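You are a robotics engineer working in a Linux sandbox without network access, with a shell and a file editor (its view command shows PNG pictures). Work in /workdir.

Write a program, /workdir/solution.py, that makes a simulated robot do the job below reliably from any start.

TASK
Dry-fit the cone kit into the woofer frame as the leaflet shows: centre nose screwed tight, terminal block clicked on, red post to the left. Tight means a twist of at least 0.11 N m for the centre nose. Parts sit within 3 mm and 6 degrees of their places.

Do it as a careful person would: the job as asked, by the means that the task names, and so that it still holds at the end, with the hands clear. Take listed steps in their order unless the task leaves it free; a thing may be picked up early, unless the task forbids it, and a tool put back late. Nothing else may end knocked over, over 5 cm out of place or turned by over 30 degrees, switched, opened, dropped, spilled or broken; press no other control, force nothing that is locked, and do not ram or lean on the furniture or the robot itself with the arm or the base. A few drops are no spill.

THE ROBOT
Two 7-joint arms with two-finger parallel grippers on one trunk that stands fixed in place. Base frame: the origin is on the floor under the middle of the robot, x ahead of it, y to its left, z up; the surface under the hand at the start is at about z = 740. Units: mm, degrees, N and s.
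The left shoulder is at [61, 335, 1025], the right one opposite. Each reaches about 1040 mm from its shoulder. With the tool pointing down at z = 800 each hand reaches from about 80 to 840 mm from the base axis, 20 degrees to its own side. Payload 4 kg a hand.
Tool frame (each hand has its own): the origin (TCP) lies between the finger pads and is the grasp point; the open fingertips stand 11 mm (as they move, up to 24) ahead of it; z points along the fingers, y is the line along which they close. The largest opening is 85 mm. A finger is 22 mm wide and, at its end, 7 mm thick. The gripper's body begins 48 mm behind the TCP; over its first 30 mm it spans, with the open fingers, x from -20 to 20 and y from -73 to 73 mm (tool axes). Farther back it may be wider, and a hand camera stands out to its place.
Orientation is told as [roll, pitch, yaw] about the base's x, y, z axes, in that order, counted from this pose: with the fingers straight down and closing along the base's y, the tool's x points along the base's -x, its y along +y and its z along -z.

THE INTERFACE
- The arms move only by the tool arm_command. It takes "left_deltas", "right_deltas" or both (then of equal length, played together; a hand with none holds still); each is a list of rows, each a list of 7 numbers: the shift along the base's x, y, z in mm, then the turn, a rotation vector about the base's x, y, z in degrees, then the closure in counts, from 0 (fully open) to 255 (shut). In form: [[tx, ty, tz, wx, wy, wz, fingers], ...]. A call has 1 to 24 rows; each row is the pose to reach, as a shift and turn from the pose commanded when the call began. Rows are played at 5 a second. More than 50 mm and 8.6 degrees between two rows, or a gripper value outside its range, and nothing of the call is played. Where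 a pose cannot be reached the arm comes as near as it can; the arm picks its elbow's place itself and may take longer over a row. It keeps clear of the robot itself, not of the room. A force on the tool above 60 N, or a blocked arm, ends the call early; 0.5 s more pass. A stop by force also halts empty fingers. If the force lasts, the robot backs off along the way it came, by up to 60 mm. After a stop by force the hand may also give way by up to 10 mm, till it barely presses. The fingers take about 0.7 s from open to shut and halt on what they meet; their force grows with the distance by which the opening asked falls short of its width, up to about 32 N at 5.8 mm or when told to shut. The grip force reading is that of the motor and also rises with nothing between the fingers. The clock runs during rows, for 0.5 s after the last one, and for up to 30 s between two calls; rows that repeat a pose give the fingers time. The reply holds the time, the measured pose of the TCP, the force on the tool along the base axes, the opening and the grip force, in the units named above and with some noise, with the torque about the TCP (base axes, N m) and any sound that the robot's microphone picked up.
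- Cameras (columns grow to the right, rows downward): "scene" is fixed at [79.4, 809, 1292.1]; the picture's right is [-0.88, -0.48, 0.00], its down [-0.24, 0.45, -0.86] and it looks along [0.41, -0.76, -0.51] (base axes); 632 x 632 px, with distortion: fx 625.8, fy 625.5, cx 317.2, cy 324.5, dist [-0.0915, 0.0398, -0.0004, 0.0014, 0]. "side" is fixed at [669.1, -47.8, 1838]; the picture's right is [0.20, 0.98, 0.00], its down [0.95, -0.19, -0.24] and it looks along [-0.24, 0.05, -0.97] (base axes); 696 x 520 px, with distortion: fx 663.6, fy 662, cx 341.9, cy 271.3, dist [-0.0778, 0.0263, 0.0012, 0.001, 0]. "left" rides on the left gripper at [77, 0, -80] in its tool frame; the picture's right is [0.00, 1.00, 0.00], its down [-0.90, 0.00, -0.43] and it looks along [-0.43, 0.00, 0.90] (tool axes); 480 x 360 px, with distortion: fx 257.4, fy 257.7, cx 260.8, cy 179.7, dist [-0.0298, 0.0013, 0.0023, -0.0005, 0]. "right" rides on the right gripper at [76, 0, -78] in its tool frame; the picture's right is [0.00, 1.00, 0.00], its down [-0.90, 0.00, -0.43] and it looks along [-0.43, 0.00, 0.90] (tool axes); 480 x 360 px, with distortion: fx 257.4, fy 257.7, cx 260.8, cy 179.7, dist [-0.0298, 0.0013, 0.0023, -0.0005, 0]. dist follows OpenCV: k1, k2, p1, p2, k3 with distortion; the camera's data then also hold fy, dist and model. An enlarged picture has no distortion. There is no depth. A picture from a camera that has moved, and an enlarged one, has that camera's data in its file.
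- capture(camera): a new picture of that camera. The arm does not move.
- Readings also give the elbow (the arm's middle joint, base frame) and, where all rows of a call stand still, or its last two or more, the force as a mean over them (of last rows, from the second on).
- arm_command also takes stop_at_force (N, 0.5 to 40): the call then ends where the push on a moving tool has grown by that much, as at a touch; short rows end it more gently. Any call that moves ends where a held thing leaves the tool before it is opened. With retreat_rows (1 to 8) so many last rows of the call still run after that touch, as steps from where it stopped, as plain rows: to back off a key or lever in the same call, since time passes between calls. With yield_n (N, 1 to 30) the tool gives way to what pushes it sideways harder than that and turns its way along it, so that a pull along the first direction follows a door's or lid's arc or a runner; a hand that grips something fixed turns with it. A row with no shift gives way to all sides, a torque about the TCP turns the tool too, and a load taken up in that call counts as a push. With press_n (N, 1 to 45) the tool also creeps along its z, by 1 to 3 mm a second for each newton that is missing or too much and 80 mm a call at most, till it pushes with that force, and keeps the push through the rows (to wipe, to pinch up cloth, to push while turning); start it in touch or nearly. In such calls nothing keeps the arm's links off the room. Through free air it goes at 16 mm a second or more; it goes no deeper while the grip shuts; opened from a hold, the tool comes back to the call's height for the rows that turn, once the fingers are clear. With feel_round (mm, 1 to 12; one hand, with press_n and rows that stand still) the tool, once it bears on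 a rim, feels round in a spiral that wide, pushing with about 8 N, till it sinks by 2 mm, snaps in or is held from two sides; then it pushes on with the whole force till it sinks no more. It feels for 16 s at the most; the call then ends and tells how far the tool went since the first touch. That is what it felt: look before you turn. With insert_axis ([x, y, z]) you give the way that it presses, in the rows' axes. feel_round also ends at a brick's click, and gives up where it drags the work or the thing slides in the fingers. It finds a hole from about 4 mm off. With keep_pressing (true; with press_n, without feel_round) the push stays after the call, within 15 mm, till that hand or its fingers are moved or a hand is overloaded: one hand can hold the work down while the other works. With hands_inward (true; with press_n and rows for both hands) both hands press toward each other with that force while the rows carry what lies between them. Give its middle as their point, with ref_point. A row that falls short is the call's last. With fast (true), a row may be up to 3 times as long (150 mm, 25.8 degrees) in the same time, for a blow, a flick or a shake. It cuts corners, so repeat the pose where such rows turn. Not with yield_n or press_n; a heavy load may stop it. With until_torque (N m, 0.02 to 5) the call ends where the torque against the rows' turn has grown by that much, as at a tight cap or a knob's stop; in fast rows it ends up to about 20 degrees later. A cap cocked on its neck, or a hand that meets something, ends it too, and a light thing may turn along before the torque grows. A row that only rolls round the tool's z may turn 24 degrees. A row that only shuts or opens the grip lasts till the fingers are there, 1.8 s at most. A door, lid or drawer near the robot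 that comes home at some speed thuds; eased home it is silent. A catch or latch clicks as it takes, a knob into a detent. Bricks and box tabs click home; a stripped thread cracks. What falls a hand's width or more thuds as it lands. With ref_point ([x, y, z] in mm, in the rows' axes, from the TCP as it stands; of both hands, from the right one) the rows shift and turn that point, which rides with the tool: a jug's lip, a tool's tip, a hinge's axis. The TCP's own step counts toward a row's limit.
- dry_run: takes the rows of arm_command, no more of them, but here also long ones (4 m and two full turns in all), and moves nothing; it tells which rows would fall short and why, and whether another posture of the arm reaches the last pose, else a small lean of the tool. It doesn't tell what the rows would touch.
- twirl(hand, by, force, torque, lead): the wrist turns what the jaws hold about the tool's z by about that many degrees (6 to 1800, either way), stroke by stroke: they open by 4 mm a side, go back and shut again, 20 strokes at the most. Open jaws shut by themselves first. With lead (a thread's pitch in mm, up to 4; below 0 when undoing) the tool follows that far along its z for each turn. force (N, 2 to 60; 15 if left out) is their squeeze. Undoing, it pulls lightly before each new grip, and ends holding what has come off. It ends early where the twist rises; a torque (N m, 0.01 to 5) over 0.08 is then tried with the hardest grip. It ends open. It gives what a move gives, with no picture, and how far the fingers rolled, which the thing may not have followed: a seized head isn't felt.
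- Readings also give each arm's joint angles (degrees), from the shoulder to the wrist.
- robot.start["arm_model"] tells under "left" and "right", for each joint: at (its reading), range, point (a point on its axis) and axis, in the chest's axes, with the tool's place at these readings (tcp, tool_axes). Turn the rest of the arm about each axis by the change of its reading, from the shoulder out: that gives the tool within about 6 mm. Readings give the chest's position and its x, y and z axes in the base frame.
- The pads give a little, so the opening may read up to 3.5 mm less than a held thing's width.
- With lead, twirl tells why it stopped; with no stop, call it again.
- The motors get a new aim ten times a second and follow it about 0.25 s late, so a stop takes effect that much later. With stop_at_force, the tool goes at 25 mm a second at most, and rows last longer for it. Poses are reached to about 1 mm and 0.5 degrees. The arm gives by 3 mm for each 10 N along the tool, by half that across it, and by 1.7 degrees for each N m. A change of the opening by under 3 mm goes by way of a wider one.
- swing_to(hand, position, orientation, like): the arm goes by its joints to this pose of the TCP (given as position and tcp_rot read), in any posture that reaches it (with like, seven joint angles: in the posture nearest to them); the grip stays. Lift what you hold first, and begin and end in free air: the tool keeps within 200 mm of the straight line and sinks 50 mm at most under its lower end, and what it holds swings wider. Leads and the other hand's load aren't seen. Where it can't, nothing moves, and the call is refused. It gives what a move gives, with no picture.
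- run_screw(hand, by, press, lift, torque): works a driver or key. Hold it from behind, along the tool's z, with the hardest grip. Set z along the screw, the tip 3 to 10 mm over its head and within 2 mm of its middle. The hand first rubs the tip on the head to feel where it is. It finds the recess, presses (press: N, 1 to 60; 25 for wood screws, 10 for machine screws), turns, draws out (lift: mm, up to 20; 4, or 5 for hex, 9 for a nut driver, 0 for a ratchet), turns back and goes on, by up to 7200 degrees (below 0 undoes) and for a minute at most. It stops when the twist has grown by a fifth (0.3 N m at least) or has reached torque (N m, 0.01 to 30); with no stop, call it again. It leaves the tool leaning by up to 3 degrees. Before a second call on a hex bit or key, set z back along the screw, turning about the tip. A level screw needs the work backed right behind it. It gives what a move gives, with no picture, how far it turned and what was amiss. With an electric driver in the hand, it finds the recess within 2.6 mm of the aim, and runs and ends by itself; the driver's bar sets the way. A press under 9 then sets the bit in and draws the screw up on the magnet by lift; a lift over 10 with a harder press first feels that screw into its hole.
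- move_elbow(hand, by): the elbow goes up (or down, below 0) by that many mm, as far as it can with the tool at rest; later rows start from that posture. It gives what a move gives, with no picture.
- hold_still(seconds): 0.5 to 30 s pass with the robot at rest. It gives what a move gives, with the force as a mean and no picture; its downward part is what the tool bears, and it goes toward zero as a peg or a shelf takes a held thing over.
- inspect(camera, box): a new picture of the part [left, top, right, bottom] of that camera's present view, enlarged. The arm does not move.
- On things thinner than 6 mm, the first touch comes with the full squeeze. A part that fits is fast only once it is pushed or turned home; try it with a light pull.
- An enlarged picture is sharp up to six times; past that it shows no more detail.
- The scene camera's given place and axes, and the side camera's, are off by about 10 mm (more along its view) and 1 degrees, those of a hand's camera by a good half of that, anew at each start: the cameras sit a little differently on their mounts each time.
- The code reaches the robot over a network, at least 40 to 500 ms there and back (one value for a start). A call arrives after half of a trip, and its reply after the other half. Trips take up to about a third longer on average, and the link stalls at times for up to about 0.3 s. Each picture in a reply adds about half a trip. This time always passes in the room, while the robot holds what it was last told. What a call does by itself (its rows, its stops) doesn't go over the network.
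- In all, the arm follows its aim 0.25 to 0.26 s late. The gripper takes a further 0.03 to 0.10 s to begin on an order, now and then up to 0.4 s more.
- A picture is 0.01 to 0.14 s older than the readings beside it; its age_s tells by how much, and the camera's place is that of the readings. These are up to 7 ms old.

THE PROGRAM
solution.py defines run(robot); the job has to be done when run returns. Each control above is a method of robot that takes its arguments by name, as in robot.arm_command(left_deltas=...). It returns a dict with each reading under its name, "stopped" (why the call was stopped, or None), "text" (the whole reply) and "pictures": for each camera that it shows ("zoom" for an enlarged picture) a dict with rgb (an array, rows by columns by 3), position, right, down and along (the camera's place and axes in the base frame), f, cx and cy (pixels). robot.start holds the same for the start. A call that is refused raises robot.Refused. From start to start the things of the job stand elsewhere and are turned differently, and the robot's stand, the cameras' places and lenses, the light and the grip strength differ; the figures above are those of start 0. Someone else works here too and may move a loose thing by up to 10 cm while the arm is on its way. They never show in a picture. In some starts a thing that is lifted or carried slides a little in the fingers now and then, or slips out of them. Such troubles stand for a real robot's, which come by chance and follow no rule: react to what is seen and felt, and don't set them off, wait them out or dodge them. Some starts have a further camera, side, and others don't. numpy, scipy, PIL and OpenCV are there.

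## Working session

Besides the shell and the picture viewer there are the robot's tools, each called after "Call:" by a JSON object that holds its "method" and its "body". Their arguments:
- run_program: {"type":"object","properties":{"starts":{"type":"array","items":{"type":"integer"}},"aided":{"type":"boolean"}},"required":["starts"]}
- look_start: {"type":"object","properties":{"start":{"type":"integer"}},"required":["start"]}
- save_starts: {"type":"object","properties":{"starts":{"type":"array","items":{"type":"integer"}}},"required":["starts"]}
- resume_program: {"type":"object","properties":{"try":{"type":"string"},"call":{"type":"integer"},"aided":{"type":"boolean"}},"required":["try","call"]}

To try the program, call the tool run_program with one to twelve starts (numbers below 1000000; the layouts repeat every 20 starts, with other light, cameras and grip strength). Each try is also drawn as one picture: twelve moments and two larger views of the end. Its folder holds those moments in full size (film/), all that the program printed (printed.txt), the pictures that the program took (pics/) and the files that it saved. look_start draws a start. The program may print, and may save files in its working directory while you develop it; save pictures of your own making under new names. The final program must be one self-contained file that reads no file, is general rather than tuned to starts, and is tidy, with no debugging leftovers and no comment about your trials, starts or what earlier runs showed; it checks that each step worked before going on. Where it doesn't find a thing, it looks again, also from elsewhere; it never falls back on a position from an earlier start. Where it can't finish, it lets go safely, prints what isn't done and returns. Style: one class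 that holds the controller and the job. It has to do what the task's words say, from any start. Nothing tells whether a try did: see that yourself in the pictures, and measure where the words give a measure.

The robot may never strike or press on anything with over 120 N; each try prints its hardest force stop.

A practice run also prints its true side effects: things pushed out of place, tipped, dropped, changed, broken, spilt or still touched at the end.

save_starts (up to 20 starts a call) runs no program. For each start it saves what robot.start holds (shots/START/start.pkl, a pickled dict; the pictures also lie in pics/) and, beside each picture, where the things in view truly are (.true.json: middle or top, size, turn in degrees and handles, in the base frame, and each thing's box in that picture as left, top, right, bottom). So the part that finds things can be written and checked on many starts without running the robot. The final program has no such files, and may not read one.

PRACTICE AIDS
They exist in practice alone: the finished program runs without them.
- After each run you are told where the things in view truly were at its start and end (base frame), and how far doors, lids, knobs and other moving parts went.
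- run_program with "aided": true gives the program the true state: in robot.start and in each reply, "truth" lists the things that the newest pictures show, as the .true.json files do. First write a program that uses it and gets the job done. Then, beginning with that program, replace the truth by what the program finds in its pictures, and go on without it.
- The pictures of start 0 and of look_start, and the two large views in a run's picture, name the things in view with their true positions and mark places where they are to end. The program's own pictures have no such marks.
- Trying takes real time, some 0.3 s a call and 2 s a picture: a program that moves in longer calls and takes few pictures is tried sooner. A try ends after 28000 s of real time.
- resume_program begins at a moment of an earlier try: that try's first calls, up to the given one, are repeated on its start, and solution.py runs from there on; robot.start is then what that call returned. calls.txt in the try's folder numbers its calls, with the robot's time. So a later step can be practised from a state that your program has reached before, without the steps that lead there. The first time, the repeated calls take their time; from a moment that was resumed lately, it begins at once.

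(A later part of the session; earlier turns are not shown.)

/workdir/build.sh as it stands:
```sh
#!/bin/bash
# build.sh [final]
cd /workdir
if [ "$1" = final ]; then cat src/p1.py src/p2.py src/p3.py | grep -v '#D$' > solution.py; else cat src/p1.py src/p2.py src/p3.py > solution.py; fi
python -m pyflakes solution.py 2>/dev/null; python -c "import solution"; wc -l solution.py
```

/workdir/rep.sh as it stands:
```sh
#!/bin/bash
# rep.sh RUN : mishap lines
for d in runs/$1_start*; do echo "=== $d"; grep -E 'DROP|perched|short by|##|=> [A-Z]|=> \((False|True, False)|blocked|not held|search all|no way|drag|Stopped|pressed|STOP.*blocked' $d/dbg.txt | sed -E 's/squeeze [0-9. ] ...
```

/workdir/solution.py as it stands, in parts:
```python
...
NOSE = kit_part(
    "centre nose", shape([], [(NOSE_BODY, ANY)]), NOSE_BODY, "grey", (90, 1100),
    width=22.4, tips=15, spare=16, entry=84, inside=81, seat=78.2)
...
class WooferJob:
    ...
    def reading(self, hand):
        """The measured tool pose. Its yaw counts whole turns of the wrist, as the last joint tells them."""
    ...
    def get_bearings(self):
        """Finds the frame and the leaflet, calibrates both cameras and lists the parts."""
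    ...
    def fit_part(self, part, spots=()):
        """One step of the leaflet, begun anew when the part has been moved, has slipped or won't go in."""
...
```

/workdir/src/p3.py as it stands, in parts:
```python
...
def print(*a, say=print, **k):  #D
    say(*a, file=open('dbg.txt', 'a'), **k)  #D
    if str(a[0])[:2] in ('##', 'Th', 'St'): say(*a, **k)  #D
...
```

```bash
cd /workdir; ./rep.sh 034 200 34
```

```text
=== runs/034_start11
## FAILED the centre nose does not get tight
=== runs/034_start2
 => COCKED 454.6 [('treble', 580, 60, 814, -160, 0)]
 => MENDED 458.9 [('treble', 580, 60, 814, -160, 0)]
 DROP gasket arc [-44. -42. 136.] 484.9
 perched [(0.47, 5, -63, 71, 6), (0.49, -36, -62, 78, 14), (0.77, -36, -61, 79, 16)] #42 [(-30, -41, 79, 88)]
gasket arc left t 522.5 at [532. -53. 860. 258. 17. 1.] grip [-0. 39. 32. 90. 0. 0.] room 14 -6 perched short by [ 1.1 -0.5 -0.6]
 => MOVED 550.0 [('gasket', 413, 239, 745, 115, 0), ('gasket', 672, -322, 745, -169, 0), ('gasket', 415, 19, 745, 83, 0), ('gasket', 465, -185, 745, -76, 0)]
 => MOVED 611.4 [('gasket', 413, 239, 745, 115, 0), ('gasket', 672, -322, 745, -169, 0), ('gasket', 415, 19, 745, 83, 0), ('gasket', 473, -161, 745, -90, 0)]
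 DROP gasket arc [-40. 36. 124.] 723.3
 perched [(-0.5, 5, -63, 71, 3), (0.27, -24, 14, 66, 54), (0.26, -30, 11, 55, 25)] #62 [(-59, 0, 80, 0), (-27, 6, 77, 143), (60, 1, 80, 0)]
 perched [(-0.53, 1, -63, 71, 3), (0.3, -24, 14, 64, 54), (0.34, -30, 13, 54, 32)] #65 [(-59, 0, 80, 0), (-27, 6, 77, 143), (60, 1, 80, 0)]
 search all gasket arc [(array([406., 20.]), 0, 1.0)] #73
 perched [(-0.57, 0, -63, 71, 3), (0.25, -24, 11, 41, 43), (0.23, -24, -6, 99, 45)] #82 [(-59, 0, 80, 0), (-27, 6, 77, 143), (60, 1, 80, 0)]
 search all gasket arc [(array([406., 19.]), 0, 1.0)] #90
## mend gasket arc
 perched [(0.75, -60, 0, 82, 22), (0.25, -57, 10, 43, 47), (0.6, -61, 0, 79, 66)] #104 [(-58, 1, 80, 0), (-26, 8, 77, 142), (0, 63, 80, 0), (61, 3, 80, 0)]
 perched [(0.68, -59, 0, 81, 9), (0.29, -23, 16, 64, 54), (0.29, -29, 15, 52, 35)] #107 [(-58, 1, 80, 0), (-26, 8, 77, 142), (0, 63, 80, 0), (61, 3, 80, 0)]
gasket arc left t 988.9 at [518. 59. 862. 91. 1. 9.] grip [ 0. 0. 29. -90. 0. 0.] room 4 -2 perched blocked [518.5 58.9 859.1 90.9 1.3 8.5] [514.8 58.7 845.8] True
 => MISSED 992.4 [('gasket', 519, 59, 820, 90, 0), ('gasket', 552, 66, 817, -147, 143), ('gasket', 579, 121, 820, 0, 0), ('gasket', 640, 61, 820, -89, 0)]
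 perched [(0.72, -60, 0, 81, 11), (0.28, -23, 16, 66, 50), (0.18, -30, 29, 83, 55)] #111 [(-59, 1, 80, 0), (-26, 8, 77, 143), (0, 63, 80, 0), (61, 3, 80, 0)]
gasket arc left t 1027.8 at [527. 59. 863. 271. -1. -22.] grip [ 0. 0. 29. 90. 0. 0.] room 3 -9 perched blocked [525.5 58.9 859.1 270.9 -0.8 -21.7] [520.4 58.3 847.7] True
 => MISSED 1031.2 [('gasket', 517, 59, 820, 91, 0), ('gasket', 552, 66, 817, -148, 147), ('gasket', 578, 122, 820, 0, 0), ('gasket', 639, 62, 820, -89, 0)]
 perched [(0.75, -63, 1, 81, 11), (0.29, -24, 16, 66, 54), (0.24, -28, 11, 70, 29)] #115 [(-61, 1, 80, 0), (-26, 8, 77, 147), (0, 64, 80, 0), (60, 4, 80, 0)]
gasket arc left t 1072.2 at [520. 44. 862. 282. 2. -11.] grip [ -2. 15. 29. 102. 0. 0.] room 3 -14 perched blocked [521.3 43.3 858. 282.4 1.8 -10.4] [516.9 43.4 845.6] True
 => MISSED 1075.5 [('gasket', 517, 60, 820, 91, 0), ('gasket', 552, 66, 816, -148, 146), ('gasket', 578, 122, 820, 0, 0), ('gasket', 639, 62, 820, -89, 0)]
 perched [(0.77, -63, 1, 81, 11), (0.3, -24, 15, 67, 55), (0.36, -29, 10, 61, 48)] #119 [(-61, 2, 80, 0), (-26, 8, 76, 146), (0, 64, 80, 0), (60, 4, 80, 0)]
gasket arc left t 1120.6 at [519. 44. 862. 103. -2. 11.] grip [ -2. 15. 29. -78. 0. 0.] room 2 -19 perched blocked [521. 43.6 858.3 102.7 -1.5 10.5] [515.2 44.3 846.1] True
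 => MISSED 1123.9 [('gasket', 517, 60, 820, 90, 0), ('gasket', 553, 67, 816, -149, 145), ('gasket', 579, 122, 820, 0, 0), ('gasket', 639, 61, 820, -89, 0)]
 perched [(0.81, -62, 1, 82, 15), (0.37, -25, 10, 75, 58), (0.32, -28, 14, 56, 34)] #123 [(-62, 0, 80, 0), (-26, 7, 76, 145), (0, 62, 80, 0), (59, 1, 80, 0)]
gasket arc right t 1164.7 at [ 522. 75. 864. -281. 3. 15.] grip [ -2. -15. 29. -102. 0. 0.] room 3 -18 perched short by [-0.1 -0.3 0.1]
 not held 10.0 0.4
 => MISSED 1170.3 [('gasket', 517, 60, 820, 91, 0), ('gasket', 559, 71, 814, -131, 114), ('gasket', 579, 122, 820, 0, 0), ('gasket', 639, 61, 820, -90, 0)]
 perched [(0.82, -62, 0, 82, 15), (0.72, -20, 12, 74, 26), (0.52, -17, 11, 84, 8)] #127 [(-62, 0, 80, 0), (-20, 10, 74, 114), (0, 61, 80, 0), (59, 0, 80, 0)]
gasket arc right t 1210.6 at [ 520. 60. 864. -269. -0. 15.] grip [ 0. 0. 29. -90. 0. 0.] room 3 -19 perched short by [-0.7 -0.6 -0.3]
 not held 10.2 0.2
=== runs/034_start4
 => COCKED 458.4 [('treble', 432, 10, 814, -33, 0)]
 => MENDED 462.8 [('treble', 432, 10, 814, -33, 0)]
 DROP gasket arc [ 27. -10. 123.] 490.8
 perched [(0.81, 22, -26, 80, 32), (0.83, 22, -26, 80, 58), (0.44, 23, -26, 79, 60)] #42 [(20, -24, 80, 34)]
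gasket arc right t 531.7 at [ 479. -32. 859. -141. 22. -25.] grip [ -6. 28. 29. -66. 0. 0.] room 2 -30 perched short by [-0.2 -0.5 0.9]
 => MOVED 557.9 [('gasket', 300, -147, 745, 76, 0), ('gasket', 307, 210, 745, -161, 0), ('gasket', 406, -340, 745, 86, 0), ('gasket', 394, -197, 745, -35, 0)]
 DROP gasket arc [ 15. 49. 123.] 666.6
 perched [(0.72, 15, 44, 83, 13), (0.55, 15, 43, 76, 74), (0.47, 16, 43, 85, 57)] #57 [(-1, -60, 80, 0), (-61, 1, 80, 0), (14, 44, 82, 8)]
gasket arc right t 698.1 at [ 440. 52. 865. -176. 7. -12.] grip [ 0. 0. 29. 90. 0. 0.] room 3 -9 perched short by [-0.4 -0.3 -0.2]
 => MOVED 722.1 [('gasket', 300, -147, 745, 76, 0), ('gasket', 429, -51, 820, -179, 0), ('gasket', 369, 10, 820, 90, 0), ('gasket', 314, 190, 745, -1, 0)]
 => MISSED 748.0 [('gasket', 300, -147, 745, 76, 0), ('gasket', 429, -51, 820, -179, 0), ('gasket', 369, 10, 820, 90, 0), ('gasket', 282, 98, 745, 1, 0)]
 DROP terminal block [-63. -36. 135.] 864.2
 perched [(-0.73, -95, 2, 69, 49), (-0.92, -91, 2, 71, 12), (-0.96, -92, 1, 69, 9), (-0.97, -95, 6, 66, 39), (-0.93, -97, 4, 61, 47), (-0.33, -90, 0, 70, 16)] #74 []
 perched [(-0.71, -96, 2, 66, 43), (-0.88, -93, 2, 69, 21), (-0.87, -94, 1, 67, 26), (-0.92, -96, -2, 66, 40), (-0.9, -99, 1, 57, 50), (-0.34, -91, 1, 66, 20)] #77 []
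 search all terminal block [] #85
 perched [(-0.69, -95, 2, 66, 43), (-0.89, -95, 1, 69, 44), (-0.89, -91, 1, 71, 13), (-0.91, -91, 0, 73, 39), (-0.85, -96, 3, 62, 26), (-0.34, -91, 1, 69, 17)] #94 []
 search all terminal block [] #102
## FAILED the terminal block was not found
=== runs/034_start8
 => COCKED 470.6 [('treble', 429, 61, 814, 116, 0)]
 => MENDED 474.2 [('treble', 429, 61, 814, 116, 0)]
 DROP gasket arc [-29. 19. 136.] 503.9
 perched [(0.87, -35, 19, 87, 14), (0.52, -35, 19, 86, 53), (0.83, -35, 19, 87, 75)] #42 [(-35, 19, 86, 13)]
gasket arc right t 535.8 at [ 392. 94. 868. -263. 3. -14.] grip [ -2. 15. 29. 102. 0. 0.] room 6 -10 perched short by [-0.1 -1.1 0.2]
 => MOVED 554.8 [('gasket', 277, 121, 745, -107, 0), ('gasket', 368, 291, 745, -90, 0), ('gasket', 471, -85, 745, 160, 0), ('gasket', 314, -120, 745, 70, 0)]
 no way [ 304.6 -124.1 764.2 -110.2 1.6 1. ] stopped in row 14 (right hand): the force on the tool changed by as much as was asked; the commanded pose now lies on the row's line, as far along as the t
 search all gasket arc [(array([283., 118.]), 0, 0.98), (array([ 304., -118.]), 0, 0.91)] #61
 DROP gasket arc [-45. 4. 138.] 715.0
 perched [(0.69, -35, 2, 83, 24), (0.59, -35, 1, 83, 65), (0.5, -34, 1, 87, 46)] #65 [(61, 0, 80, 0), (0, -61, 80, 0), (-34, 1, 81, 23)]
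gasket arc right t 749.8 at [ 375. 89. 860. -108. 10. 22.] grip [ -6. -28. 29. 66. 0. 0.] room 1 -30 perched short by [-0.2 -0.6 0.8]
 not held 9.4 1.4
 => MISSED 756.3 [('gasket', 277, 121, 745, -107, 0), ('gasket', 491, 60, 820, -91, 0), ('gasket', 429, 0, 820, 180, 0), ('gasket', 398, 62, 819, 90, 31)]
 perched [(0.71, -32, 2, 81, 28), (0.66, -32, 2, 80, 60), (0.52, -31, 2, 85, 39)] #69 [(60, 0, 80, 0), (-1, -60, 80, 0), (-32, 1, 79, 31)]
gasket arc left t 853.8 at [372. 63. 853. 90. -0. -28.] grip [ 0. 0. 29. -90. 0. 0.] room 0 -126 perched short by [-4. -0.8 8.1]
 not held 8.7 0.0
 => MISSED 860.7 [('gasket', 432, 122, 820, 0, 0), ('gasket', 493, 59, 820, -91, 0), ('gasket', 432, -1, 820, 179, 0), ('gasket', 412, 62, 813, 81, 67)]
 perched [(0.73, -19, 2, 72, 64), (0.7, -19, 2, 73, 25), (0.54, -18, 2, 78, 12)] #79 [(1, 62, 80, 0), (62, 0, 80, 0), (1, -60, 80, 0), (-18, 2, 73, 67)]
gasket arc left t 894.6 at [432. 20. 870. 261. -2. -25.] grip [ -0. -39. 40. -90. 0. 0.] room 3 -24 perched short by [ 1.5 -0.1 4. ]
 => MOVED 914.1 [('gasket', 430, 122, 820, 0, 0), ('gasket', 491, 58, 820, -91, 0), ('gasket', 430, -1, 820, 179, 0), ('gasket', 426, -143, 754, -71, 90)]
 perched [(-0.7, -60, 3, 83, 18), (0.12, 14, -79, 66, 39), (0.27, 21, -68, 91, 52)] #83 [(0, 62, 80, 0), (61, -1, 80, 0), (0, -60, 80, 0)]
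 => MOVED 1000.5 [('gasket', 430, 122, 820, 0, 0), ('gasket', 491, 58, 820, -91, 0), ('gasket', 430, -1, 820, 179, 0), ('gasket', 510, -154, 754, 7, 90)]
 => MOVED 1047.5 [('gasket', 430, 122, 820, 0, 0), ('gasket', 491, 58, 820, -91, 0), ('gasket', 430, -1, 820, 179, 0), ('gasket', 524, -144, 754, 25, 90)]
 => MOVED 1094.5 [('gasket', 430, 122, 820, 0, 0), ('gasket', 491, 58, 820, -91, 0), ('gasket', 430, -1, 820, 179, 0), ('gasket', 507, -154, 754, 28, 90)]
 => MOVED 1141.4 [('gasket', 430, 122, 820, 0, 0), ('gasket', 491, 58, 820, -91, 0), ('gasket', 430, -1, 820, 179, 0), ('gasket', 499, -142, 745, 26, 180)]
 DROP terminal block [-83. -68. 135.] 1221.4
 drag terminal block right 1223.5 [347. -3.] [ 343. -14. 767. -106. 30. 0.] 11
## ALL DONE
```

```bash
cd /workdir; tail -32 runs/034_start11/dbg.txt | cut -c1-220; echo; grep -h -E 'tighten|last twist' runs/029_start*/dbg.txt runs/03[124]_start*/dbg.txt | cut -c1-150
```

```text
   lower [0.4, 0.1, -0.1, 36.2] 32.0 
   check spider q0.61 [ 0.5 -0.5] 0.0 True frame q0.89 [-0.  -0.3] 0.1 #25
   => (True, True) 186.6 [('spider', 480, 60, 782, 158, 0)] [-347.  157.]
woofer cone left t 194.3 at [541. 310. 805.  90.  -0.   0.] grip [ 0.  0. 34. 90.  0.  0.] room 89 20 plain look q0.87 [-0.2  0.4] #26
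   squeeze 3.0 32.6 4.0   squeeze 7.5 32.6 16.1   hand 32.6 q0.79 [0.  1.5] -0.0 ['true [-1. -2.  0.] tilt 0'] #27
   frame q0.83 [-0.6  0.5] 0.1 yaw 90 #28
   probe [0. 0.] [-0.1, -0.3, -0.1, 64.0] 32.6 
   lower [0.1, -0.5, -0.1, 48.7] 32.6 
   check woofer q1.00 [-0.2 -0. ] 0.0 True frame q0.86 [ 0.7 -0.3] -0.0 #29
   => (True, True) 226.5 [('woofer', 480, 60, 803, 62, 0)] [-347.  157.]
treble cone right t 240.5 at [ 597. -123.  793.  -90.    0.    0.] grip [  0.   0.  30. -90.   0.   0.] room 40 20 plain look q1.00 [2.3 2. ] #30
   squeeze 3.0 50.8 6.2   squeeze 7.5 50.8 20.4   hand 50.8 q0.96 [0.3 1. ] -0.0 ['true [-2. -1.  1.] tilt 0'] #31
   frame q0.91 [0.  0.4] -0.1 yaw -90 #32
   probe [0. 0.] [0.1, -1.0, 0.2, 65.5] 50.8 
   lower [-0.1, 0.1, 0.2, 64.6] 50.8 
   check treble q1.00 [ 0.  -0.1] -0.0 True frame q0.93 [-0.  0.] -0.0 #33
   => (True, True) 269.7 [('treble', 480, 60, 814, 83, 0)] [-347.  157.]
centre nose right t 281.0 at [ 525.  -55.  817. -240.   -0.   -0.] grip [  0.   0.  39. 120.   0.   0.] room 25 19 plain look q0.82 [1.7 1.2] #34
   squeeze 3.0 22.4 6.3   squeeze 7.5 22.4 20.9   hand 22.4 q0.96 [ 1.2 -0.6] 0.0 ['true [-0.  1.  1.] tilt 0'] #35
   frame q0.95 [-0.2 -0.7] 0.2 yaw -240 #36
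   probe [0. 0.] [0.3, -0.2, -0.3, 84.2] 22.4 
   probe [-0.8  0.5] [-0.2, 1.0, 0.2, 84.7] 22.4 
   probe [-1.  -0.5] [-0.2, -0.6, 0.1, 79.1] 22.4 
   lower [0.3, -0.3, 0.2, 78.8] 22.4 
   twirl 369.7 720.0 [ 480.2   59.6  856.3 -240.1    0.4   -0.4] 77.2 None
   twirl 428.7 720.0 [ 480.    59.6  854.8 -240.7   -0.2   -0.7] 75.7 None
   twirl 487.9 720.0 [ 480.1   59.9  851.5 -240.7   -0.8   -0.6] 72.4 None
   twirl 500.8 2.0 [ 480.2   60.3  850.8 -248.7    0.2   -0.1] 71.7 the twist at the wrist rose to the torque asked for
   tighten -8.9 [-0.06, 0.03, 0.12] 22.5 71.0  
   tighten -8.9 [-0.03, 0.06, 0.11] 22.8 70.7  
   tighten -8.9 [-0.03, -0.01, 0.11] 22.8 70.3  
## FAILED the centre nose does not get tight

   tighten -0.3 [-0.03, -0.01, -0.09] 22.8 72.2 stopped in row 4 (right hand): the torque grew by the amount asked; th 
   last twist [-0.05, 0.01, 0.15]
   tighten -0.8 [-0.02, 0.01, 0.02] 22.8 72.9 stopped in row 4 (right hand): the torque grew by the amount asked; th 
   last twist [-0.01, -0.01, 0.2]
   tighten -5.2 [0.02, -0.02, 0.04] 22.9 73.1 stopped in row 12 (right hand): the torque grew by the amount asked; t 
   last twist [0.01, -0.03, 0.19]
   tighten -0.7 [0.06, 0.01, -0.05] 22.8 71.9 stopped in row 3 (right hand): the torque grew by the amount asked; th 
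   last twist [-0.02, -0.02, 0.18]
   tighten -4.0 [0.01, 0.02, -0.08] 22.3 71.9 stopped in row 10 (right hand): the torque grew by the amount asked; t 
   last twist [0.03, 0.0, 0.22]
   tighten -9.0 [0.0, 0.0, 0.26] 22.7 72.0  
   last twist [-0.06, 0.06, 0.18]
   tighten -0.8 [0.0, 0.02, -0.03] 23.1 71.4 stopped in row 3 (right hand): the torque grew by the amount asked; th 
   last twist [-0.02, -0.04, 0.22]
   tighten -1.0 [0.04, -0.03, 0.06] 22.5 72.7 stopped in row 4 (right hand): the torque grew by the amount asked; th 
   last twist [-0.02, 0.01, 0.2]
   tighten -2.6 [0.02, 0.02, 0.05] 22.7 71.1 stopped in row 7 (right hand): the torque grew by the amount asked; th 
   last twist [-0.03, 0.0, 0.22]
   tighten -9.0 [-0.03, 0.06, 0.11] 22.9 71.4  
   tighten -9.0 [0.0, 0.02, 0.11] 22.5 70.8  
   tighten -8.9 [-0.03, 0.02, 0.18] 22.6 70.5  
   last twist [0.01, 0.07, 0.28]
   tighten -0.7 [-0.02, 0.0, 0.04] 22.8 72.9 stopped in row 3 (right hand): the torque grew by the amount asked; th 
   last twist [0.04, -0.04, 0.17]
   tighten -5.2 [0.03, -0.04, -0.03] 22.6 72.9 stopped in row 13 (right hand): the torque grew by the amount asked; t 
   last twist [-0.03, 0.02, 0.12]
   tighten -0.6 [-0.01, -0.05, -0.02] 22.8 72.2 stopped in row 4 (right hand): the torque grew by the amount asked; th 
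   last twist [0.01, -0.04, 0.15]
   tighten -1.0 [0.01, -0.01, 0.04] 22.8 72.5 stopped in row 3 (right hand): the torque grew by the amount asked; th 
   last twist [0.0, -0.03, 0.22]
   tighten -2.7 [0.0, 0.05, -0.01] 22.4 72.1 stopped in row 8 (right hand): the torque grew by the amount asked; th 
   last twist [0.02, 0.0, 0.13]
   tighten -0.7 [0.01, 0.02, -0.01] 23.0 72.7 stopped in row 3 (right hand): the torque grew by the amount asked; th 
   last twist [0.03, -0.01, 0.19]
   tighten -8.9 [-0.06, 0.03, 0.12] 22.5 71.0  
   tighten -8.9 [-0.03, 0.06, 0.11] 22.8 70.7  
   tighten -8.9 [-0.03, -0.01, 0.11] 22.8 70.3  
   tighten -0.9 [0.03, 0.01, 0.03] 23.1 71.8 stopped in row 3 (right hand): the torque grew by the amount asked; th 
   last twist [-0.01, 0.02, 0.19]
   tighten -0.9 [0.01, 0.0, 0.02] 22.7 71.9 stopped in row 4 (right hand): the torque grew by the amount asked; th 
   last twist [0.01, -0.01, 0.2]
   tighten -0.8 [-0.01, 0.0, 0.03] 23.1 71.6 stopped in row 4 (right hand): the torque grew by the amount asked; th 
   last twist [-0.02, 0.01, 0.2]
```

```bash
cd /workdir && grep -n -E 'set down|down [0-9]|=> MOVED|^gasket' runs/034_start8/dbg.txt | tail -22 | cut -c1-230; grep -E 'check treble' runs/034_start8/dbg.txt | cut -c1-120
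```

```text
88:gasket arc left t 804.6 at [285. 147. 786.  97.  -0.   0.] grip [ -6.  28.  29. 114.   0.   0.] room 28 10 plain look q0.99 [ 0.6 -1.1] #70
100:gasket arc left t 853.8 at [372.  63. 853.  90.  -0. -28.] grip [  0.   0.  29. -90.   0.   0.] room 0 -126 perched short by [-4.  -0.8  8.1]
106:gasket arc left t 894.6 at [432.  20. 870. 261.  -2. -25.] grip [ -0. -39.  40. -90.   0.   0.] room 3 -24 perched short by [ 1.5 -0.1  4. ]
107:   squeeze 3.0 10.4 20.5   set down [ 508. -127.  740.] -120.0 [array([ 25., -39.,  51., -90.,   0., -33.])] 903.9
108:   => MOVED 914.1 [('gasket', 430, 122, 820, 0, 0), ('gasket', 491, 58, 820, -91, 0), ('gasket', 430, -1, 820, 179, 0), ('gasket', 426, -143, 754, -71, 90)] [-420.  150.]
119:gasket arc right t 973.8 at [ 425. -142.  804.  -73.    0.    0.] grip [  0.   0.  27. -90.   0.   0.] room 40 20 plain look q0.94 [1.7 1.5] #87
120:   squeeze 3.0 10.1 13.4   set down [ 508. -152.  740.] 90.0 [array([ 15.,  -1.,  36., -90.,   0., -33.])] 978.8
121:   down 995.4 [-0.6  0.  -5.6  0.2  0.1 -0.1] [37.3, 57.4, -2.8, 77.5, 29.1, 70.3, 124.7] 10.1 
122:   => MOVED 1000.5 [('gasket', 430, 122, 820, 0, 0), ('gasket', 491, 58, 820, -91, 0), ('gasket', 430, -1, 820, 179, 0), ('gasket', 510, -154, 754, 7, 90)] [-420.  150.]
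124:gasket arc right t 1019.9 at [ 510. -154.  803. -174.   -0.    0.] grip [ 0.  0. 27. 90.  0.  0.] room 80 19 plain look q0.80 [-14.4  -1.8] #89
125:   squeeze 3.0 10.3 19.6   set down [ 508. -152.  740.] 120.0 [array([15.,  0., 36., 90.,  0., 33.])] 1025.2
126:   down 1042.4 [ 0.2 -0.3 -6.4  0.1  0.   0.2] [64.8, 54.3, 34.6, 99.0, 8.0, 39.2, -17.3] 10.3 
127:   => MOVED 1047.5 [('gasket', 430, 122, 820, 0, 0), ('gasket', 491, 58, 820, -91, 0), ('gasket', 430, -1, 820, 179, 0), ('gasket', 524, -144, 754, 25, 90)] [-420.  150.]
129:gasket arc right t 1068.3 at [ 525. -144.  803. -153.    0.   -0.] grip [ 0.  0. 27. 90.  0.  0.] room 79 19 plain look q0.86 [-0.3 -0.1] #91
130:   squeeze 3.0 10.3 13.4   set down [ 508. -152.  740.] 120.0 [array([15.,  1., 36., 90.,  0., 33.])] 1073.3
131:   down 1089.4 [ 0.1 -0.  -6.  -0.2  0.1  0.1] [66.1, 55.0, 37.2, 98.8, 4.3, 39.3, -14.3] 10.3 
132:   => MOVED 1094.5 [('gasket', 430, 122, 820, 0, 0), ('gasket', 491, 58, 820, -91, 0), ('gasket', 430, -1, 820, 179, 0), ('gasket', 507, -154, 754, 28, 90)] [-420.  150.]
134:gasket arc right t 1115.4 at [ 508. -153.  804. -151.    0.   -0.] grip [ 0.  0. 27. 90.  0.  0.] room 79 19 plain look q0.92 [ 0.1 -0.5] #93
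135:   squeeze 3.0 10.1 12.5   set down [ 508. -152.  740.] 120.0 [array([15.,  1., 36., 90.,  0., 33.])] 1120.2
136:   down 1136.3 [-0.2  0.9 -6.1 -0.2  0.   0.1] [67.5, 55.7, 39.4, 98.8, 1.2, 39.4, -11.7] 10.1 
137:   => MOVED 1141.4 [('gasket', 430, 122, 820, 0, 0), ('gasket', 491, 58, 820, -91, 0), ('gasket', 430, -1, 820, 179, 0), ('gasket', 499, -142, 745, 26, 180)] [-420.  150.]
139:gasket arc right t 1162.8 at [ 502. -149.  786. -154.    0.   -0.] grip [  0.   0.  29. -90.   0.   0.] room 74 19 plain look q0.92 [ 0.2 -0.6] #95
   check treble q1.00 [ 0.3 -0.2] 0.0 True frame q0.92 [0.3 0.1] 0.2 #33
   check treble q0.97 [-1.2  0.9] -0.0 True frame q0.71 [0.5 0.2] -0.1 #38
   check treble q1.00 [-0.6  0.9] -0.0 True frame q0.72 [ 0.3 -0.1] -0.1 #44
   check treble q1.00 [-0.8  0.9] -0.0 True frame q0.68 [ 0.1 -0. ] -0.0 #49
   check treble q1.00 [-0.1  0.3] 0.0 True frame q0.76 [-0.2 -0.3] 0.4 #74
   check treble q0.49 [ 0.9 -3.3] -0.0 True frame q0.55 [0.3 0.2] -0.2 #85
   check treble q0.56 [ 0.9 -1.3] -0.0 True frame q0.58 [-0.4  0.3] -0.1 #86
   check treble q0.54 [ 1.1 -3.4] 0.0 True frame q0.55 [-0.2 -0.2] 0.1 #106
   check treble q0.50 [ 0.7 -1.2] 0.0 True frame q0.52 [-0.5 -0. ] -0.1 #107
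```

```bash
cd /workdir && python - <<'EOF'
import glob,re,os
for d in sorted(glob.glob('runs/0[23]*_start*')):
    f=d+'/dbg.txt'
    if not os.path.exists(f) or d<'runs/026': continue
    t=open(f).read()
    tw=re.findall(r'twirl [\d.]+ ([-\d.]+) \[.*?\] ([\d.]+)',t)
    ti=re.findall(r'tighten ([-\d.]+) \[.*?, .*?, ([-\d.]+)\] ([\d.]+) ([\d.]+)',t)
    lt=re.findall(r'last twist \[.*?, .*?, ([-\d.]+)\]',t)
    if tw: print(d[5:],round(sum(float(a) for a,_ in tw)),tw[-1],[(a,b,h) for a,b,_,h in ti],lt)
EOF
```

```text
028_start208 2162 ('2.0', '72.8') [('-3.2', '-0.04', '72.6')] ['0.15']
028_start209 2171 ('11.0', '73.2') [('-8.9', '0.25', '72.3')] ['0.21']
028_start210 2122 ('682.0', '74.3') [('-0.7', '-0.1', '73.6')] ['0.17']
028_start212 2122 ('682.0', '73.1') [('-1.6', '0.03', '72.4')] ['0.18']
028_start213 2172 ('12.0', '73.4') [('-0.8', '0.03', '73.2')] ['0.2']
028_start214 2192 ('32.0', '72.5') [('-7.9', '-0.01', '70.5')] ['0.18']
028_start215 2125 ('685.0', '73.0') [('-0.8', '0.04', '73.3')] ['0.17']
028_start217 2181 ('21.0', '72.9') [('-1.6', '0.05', '72.1')] ['0.18']
028_start218 2123 ('683.0', '70.6') [('-2.8', '0.04', '72.4')] ['0.21']
028_start219 2162 ('2.0', '73.1') [('-1.6', '0.08', '73.0')] ['0.16']
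029_start211 2124 ('684.0', '71.6') [('-0.3', '-0.09', '72.2')] ['0.15']
029_start216 2123 ('683.0', '73.5') [('-0.8', '0.02', '72.9')] ['0.2']
029_start300 2122 ('682.0', '72.2') [('-5.2', '0.04', '73.1')] ['0.19']
029_start301 2123 ('683.0', '73.9') [('-0.7', '-0.05', '71.9')] ['0.18']
029_start302 2181 ('21.0', '72.6') [('-4.0', '-0.08', '71.9')] ['0.22']
029_start303 2201 ('41.0', '72.0') [('-9.0', '0.26', '72.0')] ['0.18']
029_start304 2125 ('685.0', '70.2') [('-0.8', '-0.03', '71.4')] ['0.22']
029_start305 2125 ('685.0', '72.9') [('-1.0', '0.06', '72.7')] ['0.2']
029_start306 2123 ('683.0', '73.2') [('-2.6', '0.05', '71.1')] ['0.22']
029_start307 2172 ('12.0', '73.0') [('-9.0', '0.11', '71.4'), ('-9.0', '0.11', '70.8'), ('-8.9', '0.18', '70.5')] ['0.28']
029_start315 2125 ('685.0', '72.7') [('-0.7', '0.04', '72.9')] ['0.17']
029_start316 2202 ('42.0', '72.7') [('-5.2', '-0.03', '72.9')] ['0.12']
030_start12 2141 ('701.0', '72.9') [('-0.9', '-0.01', '72.1')] ['0.21']
032_start0 2123 ('683.0', '71.8') [('-0.6', '-0.02', '72.2')] ['0.15']
032_start1 2121 ('681.0', '73.2') [('-1.0', '0.04', '72.5')] ['0.22']
032_start15 2162 ('2.0', '72.2') [('-2.7', '-0.01', '72.1')] ['0.13']
032_start7 2121 ('681.0', '73.0') [('-0.7', '-0.01', '72.7')] ['0.19']
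034_start11 2162 ('2.0', '71.7') [('-8.9', '0.12', '71.0'), ('-8.9', '0.11', '70.7'), ('-8.9', '0.11', '70.3')] []
034_start2 2127 ('687.0', '72.5') [('-0.9', '0.03', '71.8')] ['0.19']
034_start4 2125 ('685.0', '72.8') [('-0.9', '0.02', '71.9')] ['0.2']
034_start8 2171 ('11.0', '71.6') [('-0.8', '0.03', '71.6')] ['0.2']
```

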